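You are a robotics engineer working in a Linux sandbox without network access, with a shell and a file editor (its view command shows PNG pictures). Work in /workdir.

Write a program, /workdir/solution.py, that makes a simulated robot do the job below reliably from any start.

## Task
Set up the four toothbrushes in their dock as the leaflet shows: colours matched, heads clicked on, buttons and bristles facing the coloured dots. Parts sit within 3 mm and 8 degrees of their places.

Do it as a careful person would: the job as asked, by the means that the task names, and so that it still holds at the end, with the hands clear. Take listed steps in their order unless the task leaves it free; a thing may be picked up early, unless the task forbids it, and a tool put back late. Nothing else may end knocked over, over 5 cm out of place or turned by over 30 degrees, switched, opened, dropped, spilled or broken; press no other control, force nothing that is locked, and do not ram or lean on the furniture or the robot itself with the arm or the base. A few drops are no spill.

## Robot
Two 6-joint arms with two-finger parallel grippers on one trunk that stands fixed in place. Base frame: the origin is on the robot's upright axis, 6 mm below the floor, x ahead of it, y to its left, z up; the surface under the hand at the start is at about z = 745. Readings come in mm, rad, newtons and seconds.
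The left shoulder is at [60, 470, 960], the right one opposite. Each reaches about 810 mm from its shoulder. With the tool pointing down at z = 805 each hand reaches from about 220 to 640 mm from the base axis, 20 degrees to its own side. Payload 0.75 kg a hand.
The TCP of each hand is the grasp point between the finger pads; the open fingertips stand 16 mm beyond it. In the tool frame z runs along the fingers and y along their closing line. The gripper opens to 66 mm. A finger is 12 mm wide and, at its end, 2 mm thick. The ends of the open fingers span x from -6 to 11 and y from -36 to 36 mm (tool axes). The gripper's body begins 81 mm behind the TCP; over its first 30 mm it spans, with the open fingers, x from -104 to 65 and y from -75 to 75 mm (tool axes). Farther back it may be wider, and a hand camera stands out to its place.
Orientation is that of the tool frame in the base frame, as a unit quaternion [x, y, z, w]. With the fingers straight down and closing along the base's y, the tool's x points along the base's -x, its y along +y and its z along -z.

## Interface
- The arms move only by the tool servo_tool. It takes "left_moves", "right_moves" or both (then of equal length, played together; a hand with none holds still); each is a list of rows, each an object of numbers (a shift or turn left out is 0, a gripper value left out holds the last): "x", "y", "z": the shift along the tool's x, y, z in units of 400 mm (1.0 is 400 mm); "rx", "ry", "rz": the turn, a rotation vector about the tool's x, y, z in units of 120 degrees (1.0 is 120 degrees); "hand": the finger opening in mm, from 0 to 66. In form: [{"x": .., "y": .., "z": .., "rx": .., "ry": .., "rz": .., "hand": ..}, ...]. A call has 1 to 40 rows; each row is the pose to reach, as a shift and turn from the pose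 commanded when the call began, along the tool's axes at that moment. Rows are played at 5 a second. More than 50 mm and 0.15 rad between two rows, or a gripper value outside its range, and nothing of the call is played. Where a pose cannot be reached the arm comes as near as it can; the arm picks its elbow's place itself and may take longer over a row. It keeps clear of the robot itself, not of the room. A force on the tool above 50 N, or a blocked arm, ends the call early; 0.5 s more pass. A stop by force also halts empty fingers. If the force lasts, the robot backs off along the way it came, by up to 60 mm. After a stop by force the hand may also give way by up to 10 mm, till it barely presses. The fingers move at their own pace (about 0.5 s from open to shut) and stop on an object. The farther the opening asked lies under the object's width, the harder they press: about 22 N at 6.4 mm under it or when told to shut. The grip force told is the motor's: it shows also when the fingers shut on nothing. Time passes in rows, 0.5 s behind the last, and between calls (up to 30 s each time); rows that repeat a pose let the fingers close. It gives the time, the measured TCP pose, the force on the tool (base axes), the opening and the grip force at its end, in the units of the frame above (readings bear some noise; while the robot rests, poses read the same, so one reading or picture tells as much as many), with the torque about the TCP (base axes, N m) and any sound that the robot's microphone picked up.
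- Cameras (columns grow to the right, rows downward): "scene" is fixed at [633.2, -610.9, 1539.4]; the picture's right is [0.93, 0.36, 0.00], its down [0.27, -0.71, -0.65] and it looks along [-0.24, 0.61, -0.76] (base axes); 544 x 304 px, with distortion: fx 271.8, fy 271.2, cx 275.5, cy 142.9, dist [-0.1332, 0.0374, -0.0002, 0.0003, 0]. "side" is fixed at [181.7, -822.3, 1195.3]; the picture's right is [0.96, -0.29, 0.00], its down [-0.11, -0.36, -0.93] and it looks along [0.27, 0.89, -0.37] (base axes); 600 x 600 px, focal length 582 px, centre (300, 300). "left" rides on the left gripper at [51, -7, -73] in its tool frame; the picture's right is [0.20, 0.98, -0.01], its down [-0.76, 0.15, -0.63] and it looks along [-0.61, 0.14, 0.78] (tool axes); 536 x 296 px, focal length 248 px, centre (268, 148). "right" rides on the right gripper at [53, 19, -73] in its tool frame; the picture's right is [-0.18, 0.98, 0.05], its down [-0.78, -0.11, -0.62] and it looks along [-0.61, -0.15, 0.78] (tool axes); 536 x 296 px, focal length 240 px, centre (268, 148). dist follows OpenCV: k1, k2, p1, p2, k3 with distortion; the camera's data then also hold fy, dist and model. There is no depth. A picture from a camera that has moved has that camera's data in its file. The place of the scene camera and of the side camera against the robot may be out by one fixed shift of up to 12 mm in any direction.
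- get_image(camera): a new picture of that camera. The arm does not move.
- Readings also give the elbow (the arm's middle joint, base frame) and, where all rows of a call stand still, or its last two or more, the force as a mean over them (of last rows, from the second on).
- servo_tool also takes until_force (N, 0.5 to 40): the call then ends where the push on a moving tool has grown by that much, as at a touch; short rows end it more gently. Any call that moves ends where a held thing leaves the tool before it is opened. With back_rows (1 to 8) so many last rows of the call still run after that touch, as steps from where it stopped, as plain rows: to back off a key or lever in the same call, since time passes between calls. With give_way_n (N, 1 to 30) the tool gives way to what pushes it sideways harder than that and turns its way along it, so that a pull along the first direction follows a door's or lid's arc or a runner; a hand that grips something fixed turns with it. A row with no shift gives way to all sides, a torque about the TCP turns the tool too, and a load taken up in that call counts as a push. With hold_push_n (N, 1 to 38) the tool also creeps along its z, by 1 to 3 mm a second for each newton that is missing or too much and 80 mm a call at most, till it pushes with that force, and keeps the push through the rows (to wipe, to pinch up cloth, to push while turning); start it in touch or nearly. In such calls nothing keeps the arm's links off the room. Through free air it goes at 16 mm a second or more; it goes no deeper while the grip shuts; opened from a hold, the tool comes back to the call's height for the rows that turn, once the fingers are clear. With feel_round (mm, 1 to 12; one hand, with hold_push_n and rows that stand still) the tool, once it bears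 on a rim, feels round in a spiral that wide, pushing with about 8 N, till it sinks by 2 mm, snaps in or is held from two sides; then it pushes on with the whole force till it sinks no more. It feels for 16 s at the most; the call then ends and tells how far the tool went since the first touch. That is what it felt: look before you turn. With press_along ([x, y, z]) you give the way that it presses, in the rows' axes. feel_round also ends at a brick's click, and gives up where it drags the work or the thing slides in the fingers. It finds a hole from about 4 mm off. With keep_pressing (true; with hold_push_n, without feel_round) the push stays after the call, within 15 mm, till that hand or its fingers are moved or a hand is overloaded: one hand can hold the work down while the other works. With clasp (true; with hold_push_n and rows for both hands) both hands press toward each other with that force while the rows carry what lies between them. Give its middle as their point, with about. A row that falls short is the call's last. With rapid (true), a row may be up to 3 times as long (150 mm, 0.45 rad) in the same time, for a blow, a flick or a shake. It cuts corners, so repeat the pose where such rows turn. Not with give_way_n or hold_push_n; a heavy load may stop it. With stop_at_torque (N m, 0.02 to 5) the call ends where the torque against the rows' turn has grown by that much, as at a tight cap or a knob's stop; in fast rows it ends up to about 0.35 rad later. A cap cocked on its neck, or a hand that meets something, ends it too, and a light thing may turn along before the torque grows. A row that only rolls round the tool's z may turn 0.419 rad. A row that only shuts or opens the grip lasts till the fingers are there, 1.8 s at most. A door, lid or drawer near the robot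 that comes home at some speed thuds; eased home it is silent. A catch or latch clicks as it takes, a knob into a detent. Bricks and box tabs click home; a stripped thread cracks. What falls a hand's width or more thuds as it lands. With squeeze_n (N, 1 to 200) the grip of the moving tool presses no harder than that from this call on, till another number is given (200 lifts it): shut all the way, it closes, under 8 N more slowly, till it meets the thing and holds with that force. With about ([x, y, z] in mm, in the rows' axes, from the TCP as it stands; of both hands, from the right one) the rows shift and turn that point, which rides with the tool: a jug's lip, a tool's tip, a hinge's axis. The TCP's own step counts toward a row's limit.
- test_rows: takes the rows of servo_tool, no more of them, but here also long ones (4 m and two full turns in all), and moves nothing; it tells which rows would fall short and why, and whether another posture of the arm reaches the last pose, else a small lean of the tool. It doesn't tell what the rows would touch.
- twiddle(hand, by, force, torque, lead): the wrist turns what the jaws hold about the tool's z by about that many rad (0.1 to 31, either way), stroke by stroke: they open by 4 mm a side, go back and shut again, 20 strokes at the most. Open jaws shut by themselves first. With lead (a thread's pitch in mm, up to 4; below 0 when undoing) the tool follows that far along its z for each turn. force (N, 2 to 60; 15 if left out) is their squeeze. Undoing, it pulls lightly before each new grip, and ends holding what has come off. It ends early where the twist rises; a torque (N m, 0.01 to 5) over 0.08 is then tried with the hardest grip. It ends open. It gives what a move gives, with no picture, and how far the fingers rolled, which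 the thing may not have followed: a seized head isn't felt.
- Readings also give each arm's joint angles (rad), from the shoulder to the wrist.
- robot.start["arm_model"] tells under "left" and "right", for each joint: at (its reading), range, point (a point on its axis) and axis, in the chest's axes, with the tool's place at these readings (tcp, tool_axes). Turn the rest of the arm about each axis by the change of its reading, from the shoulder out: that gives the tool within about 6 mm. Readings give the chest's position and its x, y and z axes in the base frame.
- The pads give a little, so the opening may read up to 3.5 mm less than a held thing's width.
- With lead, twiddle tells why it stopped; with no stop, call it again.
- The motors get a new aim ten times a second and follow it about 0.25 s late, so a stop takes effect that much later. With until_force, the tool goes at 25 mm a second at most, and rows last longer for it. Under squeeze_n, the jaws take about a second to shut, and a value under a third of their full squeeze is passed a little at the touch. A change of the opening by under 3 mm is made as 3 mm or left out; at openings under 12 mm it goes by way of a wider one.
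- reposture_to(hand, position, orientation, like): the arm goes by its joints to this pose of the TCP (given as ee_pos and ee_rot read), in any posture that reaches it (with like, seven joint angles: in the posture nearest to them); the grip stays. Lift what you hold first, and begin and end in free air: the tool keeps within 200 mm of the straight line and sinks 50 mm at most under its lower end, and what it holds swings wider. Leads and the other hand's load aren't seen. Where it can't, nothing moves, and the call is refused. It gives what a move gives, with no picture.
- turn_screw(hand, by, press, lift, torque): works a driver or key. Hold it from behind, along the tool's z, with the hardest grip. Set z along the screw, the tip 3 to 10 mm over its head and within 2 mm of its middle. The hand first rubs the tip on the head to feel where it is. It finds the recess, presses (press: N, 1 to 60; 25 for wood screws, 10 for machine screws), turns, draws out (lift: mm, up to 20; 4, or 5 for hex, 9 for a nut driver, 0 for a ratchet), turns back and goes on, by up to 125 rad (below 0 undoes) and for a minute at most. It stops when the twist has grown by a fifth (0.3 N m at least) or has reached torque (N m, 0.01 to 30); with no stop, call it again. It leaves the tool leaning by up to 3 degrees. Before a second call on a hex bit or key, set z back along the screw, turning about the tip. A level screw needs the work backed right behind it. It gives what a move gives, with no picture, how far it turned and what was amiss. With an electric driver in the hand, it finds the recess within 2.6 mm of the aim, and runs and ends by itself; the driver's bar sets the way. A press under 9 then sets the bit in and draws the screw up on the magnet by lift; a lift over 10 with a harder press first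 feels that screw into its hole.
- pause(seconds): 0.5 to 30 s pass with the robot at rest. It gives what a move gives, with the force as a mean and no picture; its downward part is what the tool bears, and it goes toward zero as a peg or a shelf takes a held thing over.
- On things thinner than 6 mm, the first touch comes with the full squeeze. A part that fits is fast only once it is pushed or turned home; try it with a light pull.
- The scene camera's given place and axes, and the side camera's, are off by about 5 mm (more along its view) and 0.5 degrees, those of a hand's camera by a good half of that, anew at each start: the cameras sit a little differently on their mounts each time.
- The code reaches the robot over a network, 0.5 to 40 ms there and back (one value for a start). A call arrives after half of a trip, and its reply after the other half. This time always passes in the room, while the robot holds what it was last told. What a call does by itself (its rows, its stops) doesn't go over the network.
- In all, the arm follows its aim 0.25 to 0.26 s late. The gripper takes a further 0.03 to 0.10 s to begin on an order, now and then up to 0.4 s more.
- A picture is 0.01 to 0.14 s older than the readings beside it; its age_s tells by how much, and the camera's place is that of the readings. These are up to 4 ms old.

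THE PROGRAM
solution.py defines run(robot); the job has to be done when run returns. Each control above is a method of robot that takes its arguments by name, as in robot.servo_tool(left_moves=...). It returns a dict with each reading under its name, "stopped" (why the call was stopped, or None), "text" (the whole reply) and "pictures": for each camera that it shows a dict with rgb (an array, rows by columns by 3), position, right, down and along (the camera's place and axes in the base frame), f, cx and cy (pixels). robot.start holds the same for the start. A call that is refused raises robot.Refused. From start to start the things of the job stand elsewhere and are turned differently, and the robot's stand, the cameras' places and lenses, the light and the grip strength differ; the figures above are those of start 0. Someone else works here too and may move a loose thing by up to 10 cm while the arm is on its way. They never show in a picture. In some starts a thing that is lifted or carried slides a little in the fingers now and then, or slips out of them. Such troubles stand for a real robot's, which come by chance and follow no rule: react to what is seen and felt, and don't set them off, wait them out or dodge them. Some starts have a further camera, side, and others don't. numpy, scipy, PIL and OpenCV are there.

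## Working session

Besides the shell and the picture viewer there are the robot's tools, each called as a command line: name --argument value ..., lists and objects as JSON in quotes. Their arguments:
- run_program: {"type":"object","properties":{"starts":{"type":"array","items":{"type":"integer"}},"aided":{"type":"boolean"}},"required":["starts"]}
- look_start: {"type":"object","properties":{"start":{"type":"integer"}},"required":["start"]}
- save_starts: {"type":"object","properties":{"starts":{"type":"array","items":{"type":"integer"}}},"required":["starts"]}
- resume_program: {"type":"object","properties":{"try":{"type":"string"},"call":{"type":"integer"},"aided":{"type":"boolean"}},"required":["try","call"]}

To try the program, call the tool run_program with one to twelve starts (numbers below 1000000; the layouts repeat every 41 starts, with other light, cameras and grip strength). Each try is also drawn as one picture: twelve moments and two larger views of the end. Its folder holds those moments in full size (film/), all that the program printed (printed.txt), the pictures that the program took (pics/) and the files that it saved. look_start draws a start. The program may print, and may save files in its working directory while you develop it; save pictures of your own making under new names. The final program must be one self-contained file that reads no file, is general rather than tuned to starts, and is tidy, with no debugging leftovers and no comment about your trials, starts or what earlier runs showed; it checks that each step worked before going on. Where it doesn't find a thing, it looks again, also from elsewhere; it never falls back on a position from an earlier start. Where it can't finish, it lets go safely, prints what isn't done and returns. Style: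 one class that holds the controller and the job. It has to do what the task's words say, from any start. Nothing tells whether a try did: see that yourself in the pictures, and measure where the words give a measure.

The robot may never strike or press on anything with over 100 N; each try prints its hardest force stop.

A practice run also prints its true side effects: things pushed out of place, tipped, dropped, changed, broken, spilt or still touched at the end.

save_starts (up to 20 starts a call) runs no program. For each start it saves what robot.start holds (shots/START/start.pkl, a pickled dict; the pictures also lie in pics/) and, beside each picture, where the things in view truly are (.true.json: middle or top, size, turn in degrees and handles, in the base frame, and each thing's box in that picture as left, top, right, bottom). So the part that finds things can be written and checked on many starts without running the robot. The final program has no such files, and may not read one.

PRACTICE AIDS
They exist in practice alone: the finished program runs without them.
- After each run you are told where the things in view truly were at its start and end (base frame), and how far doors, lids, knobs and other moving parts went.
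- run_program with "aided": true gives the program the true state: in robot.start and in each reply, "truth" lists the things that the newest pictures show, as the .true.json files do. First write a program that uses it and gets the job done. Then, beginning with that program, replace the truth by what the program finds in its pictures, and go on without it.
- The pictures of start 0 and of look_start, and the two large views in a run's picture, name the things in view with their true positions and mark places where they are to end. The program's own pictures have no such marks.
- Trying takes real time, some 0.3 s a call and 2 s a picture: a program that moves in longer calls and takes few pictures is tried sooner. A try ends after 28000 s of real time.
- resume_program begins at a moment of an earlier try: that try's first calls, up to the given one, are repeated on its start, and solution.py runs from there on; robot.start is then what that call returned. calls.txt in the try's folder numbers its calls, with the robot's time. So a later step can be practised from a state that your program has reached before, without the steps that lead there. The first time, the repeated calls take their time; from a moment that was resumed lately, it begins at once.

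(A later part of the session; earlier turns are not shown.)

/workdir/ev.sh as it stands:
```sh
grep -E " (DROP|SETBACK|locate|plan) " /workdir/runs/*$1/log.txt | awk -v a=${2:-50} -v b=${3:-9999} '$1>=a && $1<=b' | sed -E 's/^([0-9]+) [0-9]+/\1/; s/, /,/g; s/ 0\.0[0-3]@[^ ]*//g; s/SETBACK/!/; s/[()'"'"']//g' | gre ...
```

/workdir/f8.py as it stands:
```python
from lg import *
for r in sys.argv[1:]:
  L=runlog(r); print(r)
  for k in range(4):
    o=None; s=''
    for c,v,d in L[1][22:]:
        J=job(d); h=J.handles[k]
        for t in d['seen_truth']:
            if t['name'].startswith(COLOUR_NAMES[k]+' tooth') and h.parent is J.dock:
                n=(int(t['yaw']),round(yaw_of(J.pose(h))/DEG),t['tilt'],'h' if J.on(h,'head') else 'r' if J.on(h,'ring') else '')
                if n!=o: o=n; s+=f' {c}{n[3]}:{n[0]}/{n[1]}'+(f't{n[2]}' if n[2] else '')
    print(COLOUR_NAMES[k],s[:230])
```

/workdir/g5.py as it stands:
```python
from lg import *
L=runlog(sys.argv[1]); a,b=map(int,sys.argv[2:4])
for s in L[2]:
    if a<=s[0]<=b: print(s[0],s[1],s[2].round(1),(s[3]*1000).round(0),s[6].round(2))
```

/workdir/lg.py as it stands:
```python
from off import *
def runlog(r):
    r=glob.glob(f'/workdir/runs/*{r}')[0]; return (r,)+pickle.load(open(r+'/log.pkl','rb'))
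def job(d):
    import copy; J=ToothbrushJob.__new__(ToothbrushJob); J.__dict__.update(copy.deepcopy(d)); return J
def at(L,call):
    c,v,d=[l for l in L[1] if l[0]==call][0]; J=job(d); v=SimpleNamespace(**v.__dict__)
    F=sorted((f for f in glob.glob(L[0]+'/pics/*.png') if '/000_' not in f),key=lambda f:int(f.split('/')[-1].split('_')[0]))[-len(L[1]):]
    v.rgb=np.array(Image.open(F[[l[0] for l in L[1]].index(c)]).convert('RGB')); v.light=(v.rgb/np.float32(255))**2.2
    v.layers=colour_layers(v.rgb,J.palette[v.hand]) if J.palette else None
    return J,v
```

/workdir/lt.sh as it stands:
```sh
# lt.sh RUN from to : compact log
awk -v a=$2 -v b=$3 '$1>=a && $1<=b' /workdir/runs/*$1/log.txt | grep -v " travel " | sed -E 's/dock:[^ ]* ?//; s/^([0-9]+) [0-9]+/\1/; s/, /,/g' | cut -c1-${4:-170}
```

```bash
cd /workdir && cat src/p1.py
```

```text
"""Sets up four toothbrushes in their dock: first the handles, then the marker rings, then the heads.

The hand cameras follow the outlines of the parts. One Kalman filter holds the errors of both arms, the
height of the table, the size of the set and the pose of every part. Poses are 4 x 4 matrices in the base
frame, moved up so that the table top is at z = 0. A part's z is its axis and its front faces along its -y.
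"""
from contextlib import suppress
from itertools import permutations, product
from types import SimpleNamespace

import cv2
import numpy as np
from numpy.linalg import inv, norm
from scipy.sparse.csgraph import dijkstra
from scipy.spatial import ConvexHull
from scipy.spatial.transform import Rotation

DEG = np.pi / 180

# The arms.
SIDE = {"left": -1.0, "right": 1.0}
OTHER = {"left": "right", "right": "left"}
SHOULDER = {"left": (60.0, 470.0, 960.0), "right": (60.0, -470.0, 960.0)}
UPPER_ARM, UPPER_ARM_BEND, FOREARM, HAND_LENGTH = 305.853, 0.19595, 300.0, 199.7
JOINT_LOW = np.array([-2.0, -1.5, 0.4, -2.3, 0.2, -2.97])
JOINT_HIGH = np.array([2.0, 1.21, 2.95, 2.3, 2.15, 2.97])
STIFFNESS = np.array([43.0, 230.0, 430.0, 80.0, 85.0, 10.0]) * 1000  # N mm / rad

# The filter's state: per arm its joint zeros, base and camera mount; the table; the size; six numbers a thing.
ARM_DOUBT = np.r_[np.array([0.8, 0.6, 0.6, 2.6, 1.5, 2.8]) * DEG, 4, 4, 4, 0.4 * DEG, 0.4 * DEG, 0,
                  3, 3, 3.5, 0.3 * DEG, 0.3 * DEG, 0.3 * DEG]
ARM_SLOT = {"left": 0, "right": 18}
TABLE, SIZE, FIRST_THING = 36, 37, 38

# Colours, as logarithms of red / green and blue / green against white.
PINK, BLUE, GREEN, PURPLE, WHITE, WOOD, DARK, PLAIN = range(8)
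COLOUR_NAMES = ("pink", "blue", "green", "purple")
HUES = np.array([[0.34, 0.14], [-0.41, 0.43], [-0.51, -0.44], [0.27, 0.55]])
BRISTLE_HUE = np.array([-0.38, 0.19])

# The parts at size 1. A profile lists (radius, height, colour of the stretch up to the next point).
DOCK_HALF, DOCK_TOP, PITCH = np.array([138.0, 40.0]), 30.0, 66.0
HOLE_Y, HOLE_RADIUS, HOLE_FLOOR, DOT_Y, DOT_RADIUS = 8.0, 14.2, 11.0, -24.0, 8.0
RING_SEAT, HEAD_SEAT, SHAFT_TOP = 124.0, 133.0, 154.0
PANEL_HALF, PANEL_Y, PANEL_Z, BUTTON_Z, BUTTON_RADIUS = 5.4, -14.3, (41.0, 97.0), 85.0, 4.2
BRUSH_Z, HOLDER_TOP, PEG_TOP = 68.3, 8.5, 24.5
PROFILES = {
    "handle": np.array([(0, 0, PINK), (12, 0, PINK), (13.5, 2, PINK), (13.5, 100, PINK), (12.9, 114, PINK),
                        (9.5, 124, PINK), (5.5, 124, WHITE), (5.5, 131.8, WHITE), (4.4, 133, WHITE),
                        (2, 133, PLAIN), (2, 152.8, PLAIN), (1.2, 154, PLAIN), (0, 154, PLAIN)]),
    "ring": np.array([(6.6, 0, PINK), (8.6, 0, PINK), (9.2, 0.6, PINK), (9.2, 8.1, PINK), (8.6, 8.7, PINK),
                      (6.6, 8.7, PINK), (6.05, 8, PINK), (6.05, 0.7, PINK), (6.6, 0, PINK)]),
    "head": np.array([(0, 0, WHITE), (6.3, 0, WHITE), (7.12, 1, WHITE), (7.12, 10, WHITE), (7.02, 23, WHITE),
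                      (4.05, 41, WHITE), (3.4, 64, WHITE), (0, 64, WHITE)]),
    "brush": np.array([(0, -4, WHITE), (5, -4, WHITE), (6.65, -2, WHITE), (6.65, 2.2, WHITE), (6.05, 2.2, BLUE),
                       (6.05, 10.5, BLUE), (4.9, 11.9, BLUE), (3, 11.9, WHITE), (0, 11.9, WHITE)]),
}
RADIUS = {kind: profile[:, 0].max() for kind, profile in PROFILES.items()}
HEIGHT = {"dock": DOCK_TOP, "handle": SHAFT_TOP, "ring": 8.7, "head": 75.0}
EXTENT = {"dock": 146.0, "handle": 80.0, "ring": 12.0, "head": 41.0}


def shift(x=0.0, y=0.0, z=0.0):
    offset = np.stack(np.broadcast_arrays(x, y, z), -1)
    pose = np.tile(np.eye(4), offset.shape[:-1] + (1, 1))
    pose[..., :3, 3] = offset
    return pose


def turn(axis, angle):
    i, j = {"x": (1, 2), "y": (2, 0), "z": (0, 1)}[axis]
    pose = np.tile(np.eye(4), np.shape(angle) + (1, 1))
    pose[..., i, i] = pose[..., j, j] = np.cos(angle)
    pose[..., j, i] = np.sin(angle)
    pose[..., i, j] = -np.sin(angle)
    return pose


def twist(six):
    """The pose that a shift and a rotation vector describe."""
    six = np.array(six, float)
    pose = shift(six[..., 0], six[..., 1], six[..., 2])
    pose[..., :3, :3] = Rotation.from_rotvec(six[..., 3:]).as_matrix()
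    return pose


def untwist(pose):
    return np.concatenate([pose[..., :3, 3], Rotation.from_matrix(pose[..., :3, :3]).as_rotvec()], -1)


def carry(pose, points):
    return np.asarray(points) @ np.swapaxes(pose[..., :3, :3], -1, -2) + pose[..., None, :3, 3]


def yaw_of(pose):
    return np.arctan2(pose[1, 0] - pose[0, 1], pose[0, 0] + pose[1, 1])


def lean_of(pose):
    return np.arccos(np.clip(pose[2, 2], -1, 1))


def hanging(heading, lean):
    """A tool that points down, with its camera looking toward the heading and its fingers leaning that way."""
    return turn("z", heading) @ turn("y", np.pi - lean)


def links(hand, q):
    """The frames of the six joints and of the tool, seen from the shoulder."""
    side = SIDE[hand]
    frames = [turn("z", side * q[..., 0])]
    for step in (turn("y", q[..., 1] + UPPER_ARM_BEND), shift(z=UPPER_ARM) @ turn("y", q[..., 2] - UPPER_ARM_BEND),
                 shift(z=FOREARM) @ turn("z", side * q[..., 3]), turn("y", q[..., 4]),
                 turn("z", side * q[..., 5]), shift(z=HAND_LENGTH)):
        frames.append(frames[-1] @ step)
    return frames


def solve_arm(hand, pose):
    """The joint angles for tool poses seen from the shoulder; out of reach, they are outside the joints' range."""
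    side = SIDE[hand]
    x, y, z = np.moveaxis(pose[..., :3, 3] - HAND_LENGTH * pose[..., :3, 2], -1, 0)
    waist = np.arctan2(y, x)
    elbow = np.arccos(np.clip((x * x + y * y + z * z - UPPER_ARM ** 2 - FOREARM ** 2)
                              / (2 * UPPER_ARM * FOREARM), -1, 1))
    upper = np.arctan2(np.hypot(x, y), z) - np.arctan2(FOREARM * np.sin(elbow), UPPER_ARM + FOREARM * np.cos(elbow))
    wrist = turn("y", -upper - elbow) @ turn("z", -waist) @ pose
    return np.stack([side * waist, upper - UPPER_ARM_BEND, elbow + UPPER_ARM_BEND,
                     side * np.arctan2(wrist[..., 1, 2], wrist[..., 0, 2]), np.arccos(np.clip(wrist[..., 2, 2], -1, 1)),
                     side * np.arctan2(wrist[..., 2, 1], -wrist[..., 2, 0])], -1)


def joint_room(q):
    """How far the joints are from their limits. The arm gets unsteady well before its elbow is stretched."""
    return np.minimum((q - JOINT_LOW) * (1, 1, 0.5, 1, 1, 1), JOINT_HIGH - q).min(-1)


def solid(corners):
    """A convex body: its corners and its faces as rows (outward normal, offset)."""
    corners = np.array(list(corners), float)
    return SimpleNamespace(corners=corners, faces=np.unique(ConvexHull(corners).equations.round(5), axis=0))


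def fingers(opening):
    return [solid((x, side * (opening / 2 + y), z) for back, z in ((0, 16), (68, -52), (68, -81))
                  for x in (-1.7 - 0.357 * back, 8.1 + 0.205 * back) for y in (0.1 * back, 2.35 + 0.427 * back))
            for side in (-1, 1)]


# Rail, back plate, camera, bracket and wrist, in the tool frame.
HAND_BODY = [solid(product(*box)) for box in (
    ((-26, 23), (-70, 70), (-110, -81)), ((-34, 31), (-70, 70), (-120, -107)), ((20, 66), (-18, 30), (-100, -79)),
    ((-108, -25), (-28, 28), (-150, -90)), ((-38, 38), (-42, 42), (-225, -110)))]
PLATFORM = solid(product((-200, 180), (-640, 640), (0, 833)))
BRUSH_FRAME = shift(z=BRUSH_Z) @ turn("x", np.pi / 2)


def edge_rows(points, along, outward, colour):
    """Outline samples as rows: point, direction of the edge, direction away from the colour, colour."""
    return np.hstack([points, np.broadcast_to(along, points.shape), np.broadcast_to(outward, points.shape),
                      np.full((len(points), 1), colour)])


def carry_rows(pose, rows):
    return np.hstack([carry(pose, rows[:, :3]), rows[:, 3:6] @ pose[:3, :3].T, rows[:, 6:9] @ pose[:3, :3].T,
                      rows[:, 9:]])


def line_rows(start, end, outward, colour, count):
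    along = np.subtract(end, start)
    return edge_rows(start + np.outer((np.arange(count) + 1) / (count + 1), along), along, outward, colour)


def spokes(count):
    angle = np.arange(count) * 2 * np.pi / count
    return np.stack([np.cos(angle), np.sin(angle), 0 * angle], 1)


def circle_rows(pose, radius, colour, count=20):
    out = spokes(count)
    return carry_rows(pose, edge_rows(radius * out, np.cross([0, 0, 1], out), out, colour))


def turned_rows(profile, eye):
    """The silhouette and the colour borders of a turned shape."""
    up, rows = np.array([0, 0, 1.0]), []
    steps = np.diff(profile[:, :2], axis=0)
    lengths = norm(steps, axis=1)
    steps = steps / lengths[:, None]
    for i, ((radius, height, colour), (dr, dz), length) in enumerate(zip(profile, steps, lengths)):
        if length > 3 and dz > 0:
            cosine = (radius + dr / dz * (eye[2] - height)) / max(np.hypot(*eye[:2]), 1e-6)
            for side in (-1, 1) if abs(cosine) < 1 else ():
                out = turn("z", np.arctan2(eye[1], eye[0]) + side * np.arccos(cosine))[:3, 0]
                start = radius * out + height * up
                rows.append(line_rows(start, start + length * (dr * out + dz * up), dz * out - dr * up, colour,
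                                      int(2 + length / 2.5)))
        if radius > 0:
            out = spokes(int(12 + 3 * radius))
            points = radius * out + height * up
            before, after = (((eye - points) * (b * out - a * up)).sum(1) > 0 for a, b in (steps[i - 1], steps[i]))
            former = profile[:-1][i - 1, 2]
            convex = steps[i - 1, 0] * dz > steps[i - 1, 1] * dr
            for keep, (a, b), shade in ((before & np.where(after, former != colour, convex), steps[i - 1], former),
                                        (after & ~before & convex, -steps[i], colour)):
                rows.append(edge_rows(points, np.cross(up, out), a * out + b * up, shade)[keep])
    return np.vstack(rows)


def outline(thing, eye):
    """The edges of a thing that face the eye, in the thing's own frame."""
    if thing.kind == "fingers":
        y = thing.opening / 2
        one = np.vstack([line_rows((-2.06, y + 0.1, 15), (-12.41, y + 3, -14), (-1, -1, 0), DARK, 20),
                         line_rows((-1.7, y, 16), (8.1, y, 16), (0, -1, 1), DARK, 8),
                         line_rows((8.51, y + 3.2, 14), (13.23, y + 13.03, -9), (1, 1, 1), DARK, 20)])
        return np.vstack([one, carry_rows(np.diag([1.0, -1, 1, 1]), one)])
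    if thing.kind == "dock":
        (x, y), rows = DOCK_HALF, []
        for side in (-1, 1):
            rows += [line_rows((-x, side * y, DOCK_TOP), (x, side * y, DOCK_TOP), (0, side, 0), WHITE, 40),
                     line_rows((side * x, -y, DOCK_TOP), (side * x, y, DOCK_TOP), (side, 0, 0), WHITE, 12)]
        for place, colour in enumerate(thing.order):
            x = (place - 1.5) * PITCH
            rows += [circle_rows(shift(x, HOLE_Y, DOCK_TOP), HOLE_RADIUS, PLAIN, 24),
                     circle_rows(shift(x, DOT_Y, DOCK_TOP), DOT_RADIUS, colour, 16)]
        return np.vstack(rows)
    rows = [turned_rows(PROFILES[thing.kind], eye)]
    if thing.kind == "head":
        rows.append(carry_rows(BRUSH_FRAME, turned_rows(PROFILES["brush"], carry(inv(BRUSH_FRAME), [eye])[0])))
    else:
        rows[0][rows[0][:, 9] == PINK, 9] = thing.colour
    if thing.kind == "handle":
        _, y, z = rows[0][:, :3].T
        rows[0] = rows[0][(y > 0.55 * PANEL_Y) | (z < PANEL_Z[0] - 12) | (z > PANEL_Z[1] + 4)]
        if eye[1] < PANEL_Y - 0.3 * norm(eye - (0, 0, BUTTON_Z)):
            rows.append(circle_rows(shift(0, PANEL_Y, BUTTON_Z) @ turn("x", np.pi / 2), BUTTON_RADIUS, PLAIN))
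        for x in (-PANEL_HALF, PANEL_HALF):
            flank_seen = (eye[0] - x) * x > 0
            y = -np.sqrt(RADIUS["handle"] ** 2 - x * x) if flank_seen else PANEL_Y
            if (eye[:2] - (x, y)) @ (x, y) > 0.4 * np.hypot(x, y) * norm(eye[:2] - (x, y)):
                rows.append(line_rows((x, y, PANEL_Z[0]), (x, y, PANEL_Z[1]), (x, -y * flank_seen, 0), WHITE, 16))
    return np.vstack(rows)


def within(kind, points, grow):
    """Which points, given in a thing's frame, lie inside it once it has grown by so much."""
    x, y, z = np.moveaxis(points, -1, 0)
    if kind == "dock":
        return (abs(x) < DOCK_HALF[0] + grow) & (abs(y) < DOCK_HALF[1] + grow) & (z < DOCK_TOP + grow)
    radii, heights = PROFILES[kind][:, :2].T
    radius = np.hypot(x, y)
    inside = (z > heights.min() - grow) & (z < heights.max() + grow)
    if kind == "ring":
        return inside & (radius < radii.max() + grow) & (radius > radii.min() - grow)
    inside &= radius < np.interp(z - grow, heights[1:-1], radii[1:-1]) + grow
    if kind == "head":
        inside |= within("brush", carry(inv(BRUSH_FRAME), points), grow)
    if kind == "handle":
        inside |= (abs(x) < PANEL_HALF + grow) & (y > PANEL_Y - grow) & (y < 0) & (z > PANEL_Z[0]) & (z < PANEL_Z[1])
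    return inside


def crosses(body, eye, points, grow):
    """Which of the lines from the eye to the points pass through a convex body."""
    start = body.faces[:, :3] @ eye + body.faces[:, 3] - grow
    slope = (points - eye) @ body.faces[:, :3].T + 1e-9
    cut = -start / slope
    return np.where(slope < 0, cut, 0).max(1, initial=0) < np.where(slope > 0, cut, 1).min(1, initial=1)


def project(view, points):
    """Pixels of points that are given in the camera's frame."""
    return points[..., :2] / np.maximum(points[..., 2:], 1.0) * view.focal + view.centre


def pixel_rays(view, pixels):
    return np.c_[(pixels - view.centre) / view.focal, np.ones(len(pixels))]


def in_frame(view, pixels, border=3):
    return ((pixels > border) & (pixels < np.array(view.rgb.shape[1::-1]) - 1 - border)).all(-1)


def lookup(image, pixels, *layer):
    column = np.clip(pixels[..., 0] + 0.5, 0, image.shape[1] - 1).astype(int)
    row = np.clip(pixels[..., 1] + 0.5, 0, image.shape[0] - 1).astype(int)
    return image[(row, column) + layer]


def chroma(rgb):
    level = np.log(np.asarray(rgb, np.float32) + 6)
    return level[..., ::2] - level[..., 1:2]


def colour_layers(rgb, palette):
    """How much each pixel looks like each colour, from 0 to 255. In the shade, the table's colour tints things."""
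    hue = 1.55 * cv2.GaussianBlur(chroma(rgb), (0, 0), 0.7) - 0.55 * cv2.GaussianBlur(chroma(rgb), (0, 0), 3)
    layers = np.zeros(rgb.shape[:2] + (PLAIN + 1,), np.float32)
    bristles = palette[WHITE] + BRISTLE_HUE * norm(palette[:WHITE] - palette[WHITE]) / norm(HUES)
    for colour, middle in [*enumerate(palette), (BLUE, bristles)]:
        for tint in {WOOD: (0, 0.4), WHITE: (0, 0.3)}.get(colour, (0, 0.3, 0.6)):
            away = hue - np.float32(middle + tint * (palette[WOOD] - palette[WHITE]))
            layers[..., colour] = np.maximum(layers[..., colour], (away[..., 0] ** 2 + away[..., 1] ** 2 + 0.004) ** -2)
    layers /= layers.sum(2, keepdims=True)
    brightness = cv2.GaussianBlur(rgb, (0, 0), 0.7).max(2)
    layers[..., DARK] = np.clip(2.2 - 3 * (brightness / np.percentile(brightness, 75)), 0, 1)
    layers[..., WHITE] *= 1 - layers[..., DARK]
    return (255 * layers).astype(np.uint8)


def find_edges(view, pixels, normals, reach):
    """How far along each normal the nearest strong edge lies, and whether there is one."""
    steps = np.arange(-reach - 1, reach + 1.01, 0.5)
    spots = (pixels[:, None] + normals[:, None] * steps[:, None]).astype(np.float32)
    light = cv2.remap(view.light, spots[..., 0], spots[..., 1], cv2.INTER_CUBIC, borderMode=cv2.BORDER_REPLICATE)
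    level = np.maximum(light.mean(1, keepdims=True), 0) + 0.02
    slope = norm((light[:, 2:] - light[:, :-2]) / level, axis=2)
    before, middle, after = slope[:, :-2], slope[:, 1:-1], slope[:, 2:]
    merit = middle * (middle >= before) * (middle >= after) / (1 + (steps[2:-2] / reach) ** 2)
    best = np.arange(len(pixels)), merit.argmax(1)
    between = 0.25 * (before[best] - after[best]) / np.minimum((before - 2 * middle + after)[best], -1e-6)
    return steps[2:-2][best[1]] + np.clip(between, -0.25, 0.25), merit[best] > 0.06


def find_dot_rows(view, camera, known_order):
    """Rows of four dots that are spaced as on the dock, and are in the known order or else have holes beside them."""
    smooth = cv2.GaussianBlur(view.rgb, (0, 0), 0.7)
    ground = cv2.morphologyEx(smooth, cv2.MORPH_CLOSE, cv2.getStructuringElement(cv2.MORPH_ELLIPSE, (19, 19)))
    hue = chroma(smooth)
    contrast = norm(hue - chroma(ground), axis=2)
    _, _, stats, middles = cv2.connectedComponentsWithStats((contrast > 0.14).astype(np.uint8))
    dots = []
    for (_, _, width, height, area), pixel in zip(stats[1:], middles[1:]):
        if 5 < area < 400 and area > 0.5 * width * height:
            around = lookup(hue, pixel + spokes(12)[:, :2] * (width / 2 + 2, height / 2 + 2))
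            white, own = np.median(around, axis=0), lookup(hue, pixel)
            match = HUES @ (own - white) / norm(HUES, axis=1)
            ray = camera[:3, :3] @ pixel_rays(view, pixel[None])[0]
            if match.max() > max(0.15, 0.9 * norm(own - white)) and np.median(norm(around - white, axis=1)) < 0.1:
                dots.append(SimpleNamespace(pixel=pixel, white=white, hue=own - white,
                                            place=camera[:2, 3] + ray[:2] * (DOCK_TOP - camera[2, 3]) / ray[2]))
    rows = []
    for first, last in permutations(dots, 2):
        step = (last.place - first.place) / 3
        if not 0.75 * PITCH < norm(step) < 1.3 * PITCH:
            continue
        row = [min(dots, key=lambda dot: norm(dot.place - first.place - i * step)) for i in range(4)]
        angles = np.array([np.arctan2(dot.hue[1], dot.hue[0]) for dot in row])
        order = np.array([PINK, PURPLE, BLUE, GREEN])[np.argsort(np.argsort((angles + 1) % (2 * np.pi)))]
        if any(norm(dot.place - first.place - i * step) > 6
               or dot.hue @ HUES[order[i]] < 0.9 * norm(dot.hue) * norm(HUES[order[i]]) for i, dot in enumerate(row)):
            continue
        pose = shift(*(first.place + last.place) / 2) @ turn("z", np.arctan2(step[1], step[0])) @ shift(y=-DOT_Y)
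        spots = list(product(np.arange(-3, 4) * norm(step) / 2, (HOLE_Y - 7, HOLE_Y, HOLE_Y + 7), [DOCK_TOP]))
        level = lookup(smooth, project(view, carry(inv(camera) @ pose, spots))).max(1).reshape(7, 3)
        holes = np.median(level[::2], axis=0) < 0.9 * np.median(level[1::2])
        if (order == known_order if known_order else holes).all():
            rows.append(SimpleNamespace(view=view, dots=dict(zip(order.tolist(), row)), pose=pose))
    return rows
```

```bash
cd /workdir && cat src/p1b.py src/p1c.py; tr() { awk -v a=$2 -v b=$3 '$1>=a && $1<=b' runs/023_start$1/log.txt | grep -E " (travel|reply|SETBACK|plan|put|found|locate) " | cut -c1-230; }; tr 132 222 241; echo; tr 219 60 104
```

```text
NUDGES = twist(np.vstack([np.zeros(6), 1e-5 * np.eye(6)]))
EDGE_NOISE, EDGE_SWELL = 0.5, 0.15  # pixels: the error of one sample, and one that a whole outline shares


def spread_about(point, millimetres, degrees):
    """The covariance of a pose that may shift, and turn about a point, by so much."""
    lever = np.eye(6)
    lever[:3, 3:] = np.cross(np.eye(3), point)
    return lever @ np.diag(np.r_[np.ones(3) * millimetres, np.full(3, DEG) * degrees] ** 2) @ lever.T


def standing(millimetres, degrees, height=0.0):
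    """The covariance of an upright thing's pose."""
    return np.diag(np.square([millimetres, millimetres, height, 0, 0, degrees * DEG]))


def own_fingers(view):
    """The fingers in a hand camera's picture, as a thing to be measured."""
    return SimpleNamespace(kind="fingers", parent=None, opening=view.opening)


def skin(thing):
    """Samples of a part's surface: points, outward normals that are as long as each sample's area, and colours."""
    rows = []
    for kind, frame in [(thing.kind, np.eye(4))] + [("brush", BRUSH_FRAME)] * (thing.kind == "head"):
        for start, end in zip(PROFILES[kind], PROFILES[kind][1:]):
            dr, dz, _ = end - start
            count = int(np.ceil((np.hypot(dr, dz) - 1.9) / 12))
            for radius, height, _ in np.linspace(start, end, 2 * count + 1)[1::2] if start[2] != PLAIN else ():
                area = (dz * spokes(6) - (0, 0, dr)) * radius / count * (3 if kind == "brush" else 1)
                rows.append(carry_rows(frame, edge_rows(radius * spokes(6) + (0, 0, height), 0, area,
                                                        thing.colour if start[2] == PINK else start[2])))
    rows = np.vstack(rows)
    return rows[:, :3], rows[:, 6:9], rows[:, 9].astype(int)


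# The middle of each part's coloured piece.
COLOUR_MIDDLE = {"handle": (0, 0, 60), "ring": (0, 0, 4.35), "head": (0, -7, BRUSH_Z)}


# Handling: how wide the fingers open for a part, how high they take it and how deep it goes into its seat.
OPENING = {"handle": 46.0, "ring": 30.0, "head": 29.0}
TIP_HEIGHT = {"handle": 85.0, "ring": 1.6, "head": 17.5}
DEPTH = {"handle": DOCK_TOP - HOLE_FLOOR, "ring": SHAFT_TOP - RING_SEAT, "head": SHAFT_TOP - HEAD_SEAT}

GRASP_LEANS = np.array([-57, -45, -20, -10, 0, 10, 20, 30, 38, 45, 52, 57, 66, 75]) * DEG
FALLEN_LEANS = np.array([-120, -105, -90, -75, 90, 105, 120]) * DEG
MOST_TRIES, MOST_SNAGS, MOST_SEARCHES = 12, 5, 5

# The flats of the shut fingers: the tool's lean and roll (degrees) that make each face down, and a point on it.
FINGER_FLATS = [(0, 0, (3.2, 0, 16)), (78, 0, (10.2, 0, 6)), (67, 90, (2.4, -6.6, 6)), (67, -90, (2.4, 6.6, 6))]

# The joints trail their command by weight and by friction (rad): a fixed share, and one per 400 mm of reach.
SAG = np.array([[0, 0, -5, 0, -2, 0], [0, -25.5, 0, 0, 0, 0]]) / 1000
FRICTION = np.array([[2.4, 10, 7, 3, 3, 3.5], [0, 10.3, 0, 0, 0, 0]]) / 1000
LEARNING = np.array([0.3, 0.45, 0.25, 0.2, 0.2, 0.2])
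ROW_UNITS = {"x": 400, "y": 400, "z": 400, "rx": 120 * DEG, "ry": 120 * DEG, "rz": 120 * DEG}

# Tool poses of the right hand (x, y, z, heading and lean); the left hand mirrors them.
PARKED = (290, -470, 345, 0, 0)
SURVEY = [(330, -200, 320, 50, 0), (250, -170, 320, 0, 0), (440, -160, 320, 0, 0), (450, -200, 320, -80, -5),
          (280, -450, 300, 5, 10), (330, -400, 260, 60, 25), (450, -520, 320, 85, -5), (510, -330, 320, 140, -10),
          (490, -250, 300, 95, 0), (420, -70, 320, 70, 15)]
CAMERA_AT, CAMERA_AIM = np.array([52.0, 5.0, -73.0]), np.array([-0.63, -0.03, 0.78])

# For keeping clear of them, things are made of beads: rows of (x, y, z, radius).
BEADS = {
    "dock": np.array(list(product(np.linspace(-124, 124, 14), (-26, -9, 9, 26), [14], [18]))),
    "handle": np.array([(0, 0, z, 14.3) for z in range(10, 111, 10)] + [(0, 0, 117, 11), (0, 0, 128, 6)]
                       + [(0, 0, z, 2.5) for z in range(136, 153, 4)]),
    "ring": np.c_[4.4 * spokes(6) + (0, 0, 4.35), np.full(6, 5.0)],
    "head": np.array([(0, 0, z, 0.3 + np.interp(z, (23, 41, 64), (7, 4, 3.4))) for z in range(6, 61, 6)]
                     + [(0, -1, BRUSH_Z, 6.7), (0, -6.5, BRUSH_Z, 6.5)]),
    "board": np.array([*product(np.linspace(-88, 88, 14), (-16, 0, 16), [-3], [12]),
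                       *product(np.linspace(-76, 76, 12), (-5, 5), [12], [13])]),
    "hand": np.array([(0, 0, -5, 42), (0, 0, -45, 62), (0, 0, -98, 85), (-75, 0, -110, 52), (0, 0, -180, 58)]),
    "stand": np.array(list(product((30, 90, 146), range(-600, 601, 30), [799], [40]))
                      + [(60, y, z, radius) for y in (-470, 470) for z, radius in ((870, 90), (960, 70))]),
}


def carry_beads(pose, beads):
    points = carry(pose, beads[:, :3])
    return np.concatenate([points, np.broadcast_to(beads[:, 3:], points.shape[:-1] + (1,))], -1)


def bead_gaps(first, second):
    """For each set of beads in first, the gap to the nearest of the second."""
    squares = (first[..., :3] ** 2).sum(-1)[..., None] + (second[:, :3] ** 2).sum(1) - 2 * first[..., :3] @ second[:, :3].T
    return (np.sqrt(abs(squares)) - first[..., 3:] - second[:, 3]).min((1, 2), initial=99)


def body_gaps(poses, bodies, beads):
    """For each pose of some convex bodies, the gap to the nearest bead."""
    local = carry(inv(poses), beads[:, :3])
    gaps = np.full(local.shape[:2], 99.0)
    for body in bodies:
        middle = body.corners.mean(0)
        near = ((local - middle) ** 2).sum(2) < (norm(body.corners - middle, axis=1).max() + 45 + beads[:, 3]) ** 2
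        gaps[near] = np.minimum(gaps[near], (local[near] @ body.faces[:, :3].T + body.faces[:, 3]).max(1))
    return (gaps - beads[:, 3] * (gaps < 99)).min(1, initial=99)


def lowest(poses, bodies):
    return (poses[..., 2, :3] @ np.vstack([body.corners for body in bodies]).T).min(-1) + poses[..., 2, 3]


def mirrored(hand, x, y, z, heading, lean):
    return shift(x, y * SIDE[hand], z) @ hanging(heading * SIDE[hand] * DEG, lean * DEG)


def outward(pose):
    """The level way from the nearer shoulder to a pose."""
    return min(((pose[:3, 3] - SHOULDER[hand]) * (1, 1, 0) for hand in SIDE), key=norm)


def ease(count):
    return (1 - np.cos(np.linspace(0, np.pi, count + 1)[1:, None])) / 2
229 531 travel right 1 1 [99.0,67.6] 0
233 543 put pink handle 1.00 [('L', 29, 0.0)]
233 543 travel left 1 1 [30.9,-56.6] 0
234 548 reply stopped in row 16 (left hand): the arm was blocked (hand on the other arm); the commanded pose is now the measured one
235 548 SETBACK it found no way there; nothing moved
237 551 travel right 2 3 [-26.7,99.0] 0
240 565 put pink handle 1.00 [('L', 29, 0.0)]
240 565 travel left 2 6 [18.8,23.8] 0

60 168 travel right 1 1 [99.0,47.3] 0
64 182 put pink handle 1.07 [('L', 20, 0.1)]
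64 182 travel left 3 20 [29.4,-39.8] 0
68 201 travel right 4 97 [-41.1,44.6] 26.50
68 201 SETBACK there is no free way for the right arm
69 203 travel right 4 71 [-41.1,99.0] 26.50
69 203 SETBACK there is no free way for the right arm
70 204 travel right 4 71 [-41.1,99.0] 26.50
70 204 SETBACK there is no free way for the right arm
71 206 travel right 4 71 [-41.1,99.0] 26.50
71 206 SETBACK there is no free way for the right arm
72 208 travel right 4 71 [-41.1,99.0] 26.50
72 208 SETBACK there is no free way for the right arm
94 243 travel right 2 10 [-30.2,-67.1] 2.00
95 245 reply stopped in row 11 (right hand): the arm was blocked (hand on the other arm); the commanded pose is now the measured one
96 245 SETBACK it found no way there; nothing moved
96 245 travel right 1 1 [-41.4,-64.0] 1.04
97 247 travel right 2 27 [-48.9,99.0] 4.52
98 250 reply stopped in row 10 (right hand): the arm was blocked; the commanded pose is now the measured one
99 250 SETBACK the right arm was stopped (stopped in row 10 (right hand): the arm was blocked; the commanded pose is now the measured one)
99 250 travel right 2 13 [-26.2,-39.1] 3.18
101 256 reply stopped in row 9 (right hand): the arm was blocked (hand on the other arm); the commanded pose is now the measured one
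102 256 SETBACK it found no way there; nothing moved
102 256 travel right 1 1 [-30.0,-39.2] 0
103 258 travel right 2 33 [-30.8,99.0] 8.42
```

```bash
cd /workdir && tr() { awk -v a=$2 -v b=$3 '$1>=a && $1<=b' runs/023_start$1/log.txt | sed -E 's/dock:[^ ]* ?//; s/, /,/g' | cut -c1-200; }; tr 515 100 129; python3 g5.py 023_start515 112 125; echo; tr 431 135 176;  python3 g5.py 023_start431 140 151
```

```text
102 244 gripped green handle 23.76 20.00
104 246 looked l green handle 0.93/0.10/167 | green handle:[-3.5,0.5,2.1]y1t0/0
104 246 travel right 2 3 [99.0,99.0] 0
110 264 looked lr green handle 0.92/0.11/167; green handle 0.93/0.68/227F | green handle:[-3.7,0.4,1.8]y1t1/0
110 264 put green handle 1.01 [('L',20,0.0)]
110 264 travel left 2 9 [30.9,-15.7] 0
113 280 travel right 3 77 [-24.5,99.0] 15.60
118 284 looked lr green handle 0.86/0.09/168 | green handle:[0.1,1.3,1.4]y-0t0/0
124 295 SETBACK something is in the way of the left hand
125 296 travel right 4 71 [-34.0,99.0] 29.72
125 296 SETBACK there is no free way for the right arm
126 298 travel right 4 71 [-34.0,99.0] 29.72
126 298 SETBACK there is no free way for the right arm
127 299 travel right 4 71 [-34.0,99.0] 29.72
127 299 SETBACK there is no free way for the right arm
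128 301 travel right 4 71 [-34.0,99.0] 29.72
128 301 SETBACK there is no free way for the right arm
119 left [  1.2  -0.9 -19.3] [  3.  20.  32. -14. -53.  20.] [ 0.94  0.71  1.1  -0.28  1.1   0.91]
120 left [ -0.7  -1.3 -17.9] [  5.  19.  32. -14. -51.  25.] [ 0.94  0.72  1.09 -0.27  1.1   0.9 ]
121 left [  2.9  -4.5 -17.8] [  5.  11.  50. -17. -82.  31.] [ 0.95  0.72  1.1  -0.28  1.1   0.91]
122 left [  1.6  -1.2 -19.6] [  2.  13.  52. -16. -79.  31.] [ 0.94  0.72  1.09 -0.28  1.1   0.91]
123 left [  2.7  -1.3 -20.3] [ -1.  12.  56. -14. -86.  26.] [ 0.94  0.72  1.09 -0.28  1.1   0.91]
124 left [  2.3  -3.9 -19.8] [  1.  13.  52. -13. -89.  25.] [ 0.94  0.72  1.09 -0.28  1.1   0.91]

136 326 looked l green handle 0.67/0.34/186 | green handle:[-1.9,3.4,0.9]y-0t1/1
136 326 travel right 1 1 [99.0,99.0] 0
140 339 looked lr green handle 0.70/0.33/186; green handle 0.87/0.64/199F | green handle:[-1.8,3.4,0.8]y-0t1/1
140 339 put green handle 1.01 [('L',30,0.0)]
140 339 travel left 1 1 [34.5,-51.5] 0
141 346 travel right 1 1 [-45.6,99.0] 0
144 347 looked lr green handle 0.77/0.11/181F; green handle 0.87/0.57/67 | green handle:[-0.9,3.2,0.7]y-0t0/0
150 359 SETBACK something is in the way of the left hand
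151 360 travel right 1 1 [-59.4,99.0] 0
153 362 put green handle 1.01 [('L',30,0.0)]
153 362 travel left 1 1 [-57.4,-52.9] 0
154 366 travel right 1 1 [-59.6,99.0] 0
157 368 looked lr green handle 0.71/0.15/182F | green handle:[-1.0,3.8,1.0]y0t1/1
163 385 SETBACK something is in the way of the left hand
164 386 travel right 4 54 [4.5,99.0] 1.97
170 398 put green handle 1.01 [('L',30,0.0)]
170 398 travel left 1 1 [38.0,23.9] 0
171 401 travel right 1 1 [21.7,99.0] 0
172 402 reply stopped in row 2 (right hand): the force on the tool passed its limit at 55 N (the readings are from after the stop); the commanded pose is now the measured one
173 403 SETBACK the right arm was stopped (stopped in row 2 (right hand): the force on the tool passed its limit at 55 N (the readings are from after the stop); the commanded pose is now the measured 
174 404 travel right 1 1 [15.5,99.0] 0
176 415 put green handle 1.01 [('L',30,0.0)]
176 415 travel left 1 1 [28.9,25.7] 0
145 left [ -1.6  -2.7 -24.8] [  4.  34.  33.  12. -70. -22.] [ 0.82  0.57  1.45  0.03  0.6  -0.11]
146 left [ -1.   -1.1 -38.8] [  4.  64.  31.  10. -83. -22.] [ 0.82  0.57  1.45  0.02  0.6  -0.11]
147 left [  0.5  -1.8 -41.4] [  1.  71.  28.  17. -88. -28.] [ 0.82  0.57  1.45  0.02  0.6  -0.11]
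148 left [ -0.5   0.1 -46.1] [  1.  78.  30.  15. -89. -29.] [ 0.82  0.57  1.45  0.02  0.6  -0.11]
149 left [ -0.   -2.8 -42.3] [  3.  73.  26.  12. -87. -27.] [ 0.82  0.57  1.45  0.03  0.6  -0.11]
150 left [ -0.7   0.3 -50.2] [  4.  86.  28.   2. -88. -11.] [ 0.82  0.57  1.45  0.02  0.6  -0.11]
```

```bash
cd /workdir && sh ev.sh 023_start176 | cut -c1-170 | head -50; python3 f8.py 023_start176 | cut -c1-400
```

```text
81 plan purple handle 1.00 [L,10,0.0]
120 plan green handle 1.00 [L,10,0.0]
156 plan pink handle 2.03 [L,10,0.0,L,20,0.0]
179 plan pink handle 1.03 [L,20,0.0]
217 plan blue ring 1.50 [R,38,0.1]
252 plan purple ring 2.10 [R,0,0.0,L,10,0.1]
281 plan purple ring 1.05 [L,20,0.0]
321 plan green ring 1.23 [L,38,0.1]
358 plan pink ring 1.01 [R,10,0.0]
393 plan head 1.47 [R,45,0.1]
444 plan head 2.03 [R,10,0.0,L,20,0.0]
472 plan head 1.03 [L,20,0.0]
515 plan head 1.03 [L,20,0.0]
530 plan head 1.60 [L,45,0.3]
545 plan head 2.03 [R,10,0.0,L,20,0.0]
569 plan head 1.03 [L,20,0.0]
610 plan head 1.25 [R,20,0.1]
665 ! the hands cant get the purple handle to its seat
709 ! the hands cant get the purple handle to its seat
749 ! the hands cant get the purple handle to its seat
023_start176
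pink  216:53/53 290:53/52 308:53/53 320:53/52 327:53/53 392r:53/53 655h:53/53
blue  80:54/53 251r:54/53 443h:54/53 448h:54/52 663h:54/53 665h:54/52 669h:54/53
green  155:55/53 357r:55/53 609h:55/53 665h:55/54 669h:55/53
purple  119:54/52 258:54/53 290:54/52 320r:54/52 514h:54/53 518h:54/58 520h:54/59 530h:48/53 545h:45/49 669h:45/45
```

```bash
cd /workdir && sh lt.sh 023_start176 472 546 260; cat tail.py
```

```text
472 looked r head 0.94/0.83/139 | head:[1.6,-2.3,0.6]y-0t0/0
472 plan head 1.03 [('L',20,0.0)]
478 looked l head 0.95/0.75/141 | head:[1.5,-2.4,0.6]y-0t0/0
480 looked l head 0.87/0.56/137 | head:[1.5,-2.4,0.6]y-1t0/0
486 gripped head 13.33 32.70
488 looked l head 0.87/0.24/92 | head:[1.4,-2.8,-0.1]y-1t1/0
488 put head 1.00 [('L',21,0.0)]
494 slack head 0.50 0.77 [4.2,0.4,-1.1,2.5,-5.2,-11.7]
494 looked lr head 0.63/0.25/94; head? 0.57/0.10/35 | head:[3.8,-7.0,-0.6]y-13t5/0
497 slack head 0.50 0.79 [0.7,-1.6,-0.1,-4.3,-1.7,-3.7]
497 looked lr head 0.88/0.08/92; head 0.91/0.77/32 | head:[3.0,-5.9,-1.3]y-14t5/6
499 entry head [0.6,-0.0,25.9,0.0,0.2,0.2]
500 lower [0.2,0.5,4.1] [0.6,-0.5,2.0]
501 lower [0.2,0.8,-0.8] [1.2,-0.3,1.7]
502 click 0.00 [0.5,-0.0,14.7] [-0.1,-0.2,-0.1] [0.1,-0.2,2.6]
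503 click 3.50 [0.3,0.1,11.0] [0.1,-0.0,0.0] [0.8,-0.8,5.5]
504 click 3.50 [-0.6,-0.0,8.9] [0.0,0.2,0.0] [2.0,-0.7,4.4]
505 click 3.50 [0.1,-0.3,6.0] [-0.2,-0.2,-0.1] [1.9,-1.4,8.7]
506 click 3.50 [0.5,-0.3,5.0] [-0.3,-0.4,-0.1] [2.7,-1.6,10.3]
507 click 7.00 [0.4,0.4,4.5] [0.1,-0.2,0.2] [-4.0,2.4,9.7]
508 reply heard: snap
508 click 10.50 [-0.6,0.3,-0.6] [0.0,0.3,-0.2] [2.5,-1.1,14.1]
509 ease [-0.8,-0.2,-0.6] [3.5,-2.4,6.3]
510 ease [-0.3,-0.4,-0.6] [-4.5,2.7,0.6]
511 ease [-0.3,-0.3,-0.8] [2.8,-1.6,-0.8]
511 release head [-0.4,0.2,-0.8,0.1,-0.0,-0.0]
515 looked lr head 0.94/0.70/140; head 0.90/0.79/121 | head:[2.9,-5.8,-0.5]y-3t0/0
515 plan head 1.03 [('L',20,0.0)]
518 looked l head 0.88/0.72/140 | head:[3.0,-5.7,-0.5]y-2t0/0
520 looked l head 0.90/0.58/135 | head:[3.0,-5.6,-0.6]y-2t0/0
526 gripped head 13.32 32.90
527 release head [0.1,-0.0,-1.2,0.0,0.0,-0.1]
530 looked l head 0.91/0.72/140 | head:[2.8,-5.6,-0.2]y-1t0/0
530 plan head 1.60 [('L',45,0.3)]
534 looked l head 0.95/0.72/86 | head:[2.7,-5.6,-0.3]y-1t0/0
536 looked l head 0.93/0.55/102 | head:[3.0,-5.7,-0.3]y-1t0/0
541 gripped head 13.32 33.00
542 release head [1.0,-0.1,-0.1,-0.0,-0.0,-0.0]
545 looked l head 0.96/0.66/76 | head:[2.1,-5.3,-0.3]y-1t0/0
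545 plan head 2.03 [('R',10,0.0),('L',20,0.0)]


import pickle, copy, time, traceback
np.set_printoptions(suppress=True, linewidth=250, precision=2)
def fmt(w):
    if isinstance(w, np.ndarray):
        return str((w * ([1, 1, 1, 1 / DEG, 1 / DEG, 1 / DEG] if w.shape == (6,) else 1)).round(1).tolist()).replace(' ', '')
    return f'{w:.2f}' if isinstance(w, float) else str(w)
class Dev(ToothbrushJob):
    def setup(s):
        s.out = open('log.txt', 'w'); s.looks = []; s.sights = []; s.steps = []; s.moves = []; s.truth = {}; s.calls = 0; s.seen_truth = []; s.last_pic = -9; s.saves = {}
        R = s.robot
        class P:
            Refused = R.Refused
            def __getattr__(_, n):
                def f(**k):
                    s.calls += 1; r = getattr(R, n)(**k)
                    if n == 'get_image':
                        new = r.get('truth') or []; s.seen_truth = new + [t for t in s.seen_truth if t not in new] * (s.last_pic == s.calls - 1); s.last_pic = s.calls
                    return r
                return f
        s.robot = P()
    def keep(s):
        return copy.deepcopy({k: v for k, v in s.__dict__.items() if k not in ('robot', 'out', 'looks', 'sights', 'steps', 'saves', 'moves')})
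    def snap(s, hand):
        v = super().snap(hand)
        s.looks.append((s.calls, SimpleNamespace(**{k: x for k, x in v.__dict__.items() if k not in ('light', 'layers', 'rgb')}), s.keep()))
        return v
    def err(s, t):
        T = s.seen_truth; c = s.pose(t); s0 = s.size
        mid = carry(c, [s0 * np.array({'handle': (0, -.5, 77), 'ring': (0, 0, 4.35), 'head': (0, -2.5, 37.5), 'dock': (0, 0, 15)}[t.kind])])[0] + (0, 0, s.state[TABLE])
        C = [x for x in T if x['name'].endswith(t.kind) and (t.kind in ('head', 'dock') or x['name'].startswith(t.name[:4]))]
        if not C: return f'{t.name}:-'
        x = min(C, key=lambda x: norm(mid - x['centre']))
        return f"{t.name}:{fmt(mid - x['centre'])}" + (f"y{(yaw_of(c) / DEG - x['yaw'] + 180) % 360 - 180:.0f}" if t.kind != 'ring' else '') + f"t{lean_of(c) / DEG:.0f}/{x.get('tilt')}"
    def note(s, k, *w):
        if k == 'sight':
            t, m, c = w
            if m and (c and t.kind != 'dock' or not m.good and (c or m.gone)): s.sights.append(f"{t.name}{'' if m.good else '!!' if m.gone else '?'} {m.fit:.2f}/{m.contrast:.2f}/{len(m.rows)}{'F' * bool(m.front_seen and t.kind == 'handle')}")
            return
        if k == 'locate': w = (w[0], *[f'{m:.2f}@{p[0,3]:.0f},{p[1,3]:.0f},{p[2,3]:.0f}t{lean_of(p)/DEG:.0f}' for m, p in w[1] if m > .02])
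        if k == 'locate' and len(w) < 2: return
        if k == 'follow': s.moves.append((s.calls, *w)); return
        if k == 'look': s.sights = []; return
        if k == 'step': s.steps.append((s.calls, *w)); return
        if k == 'looked': w = (''.join(h[0] for h in w[0]), '; '.join(s.sights), '|', *[s.err(t) for t in (s.dock, *w[1]) if s.seen_truth])
        if k == 'reply':
            w = [l for l in s.reading['text'].split('\n') if 'heard' in l] + [s.reading['stopped']] * bool(s.reading['stopped'])
            if not w: return
        if k in ('plan', 'found'): s.saves[s.calls] = s.keep()
        print(s.calls, round(s.reading['t']), k, *map(fmt, w), file=s.out, flush=True)
def run(robot):
    J = Dev(robot); J.setup(); t0 = time.time()
    try: J.run()
    except Exception: print(traceback.format_exc()[-400:])
    print('calls', J.calls, 'pics', len(J.looks), 'cpu', round(time.process_time()))
    pickle.dump((J.looks, J.steps, J.saves, J.moves), open('log.pkl', 'wb'))
```

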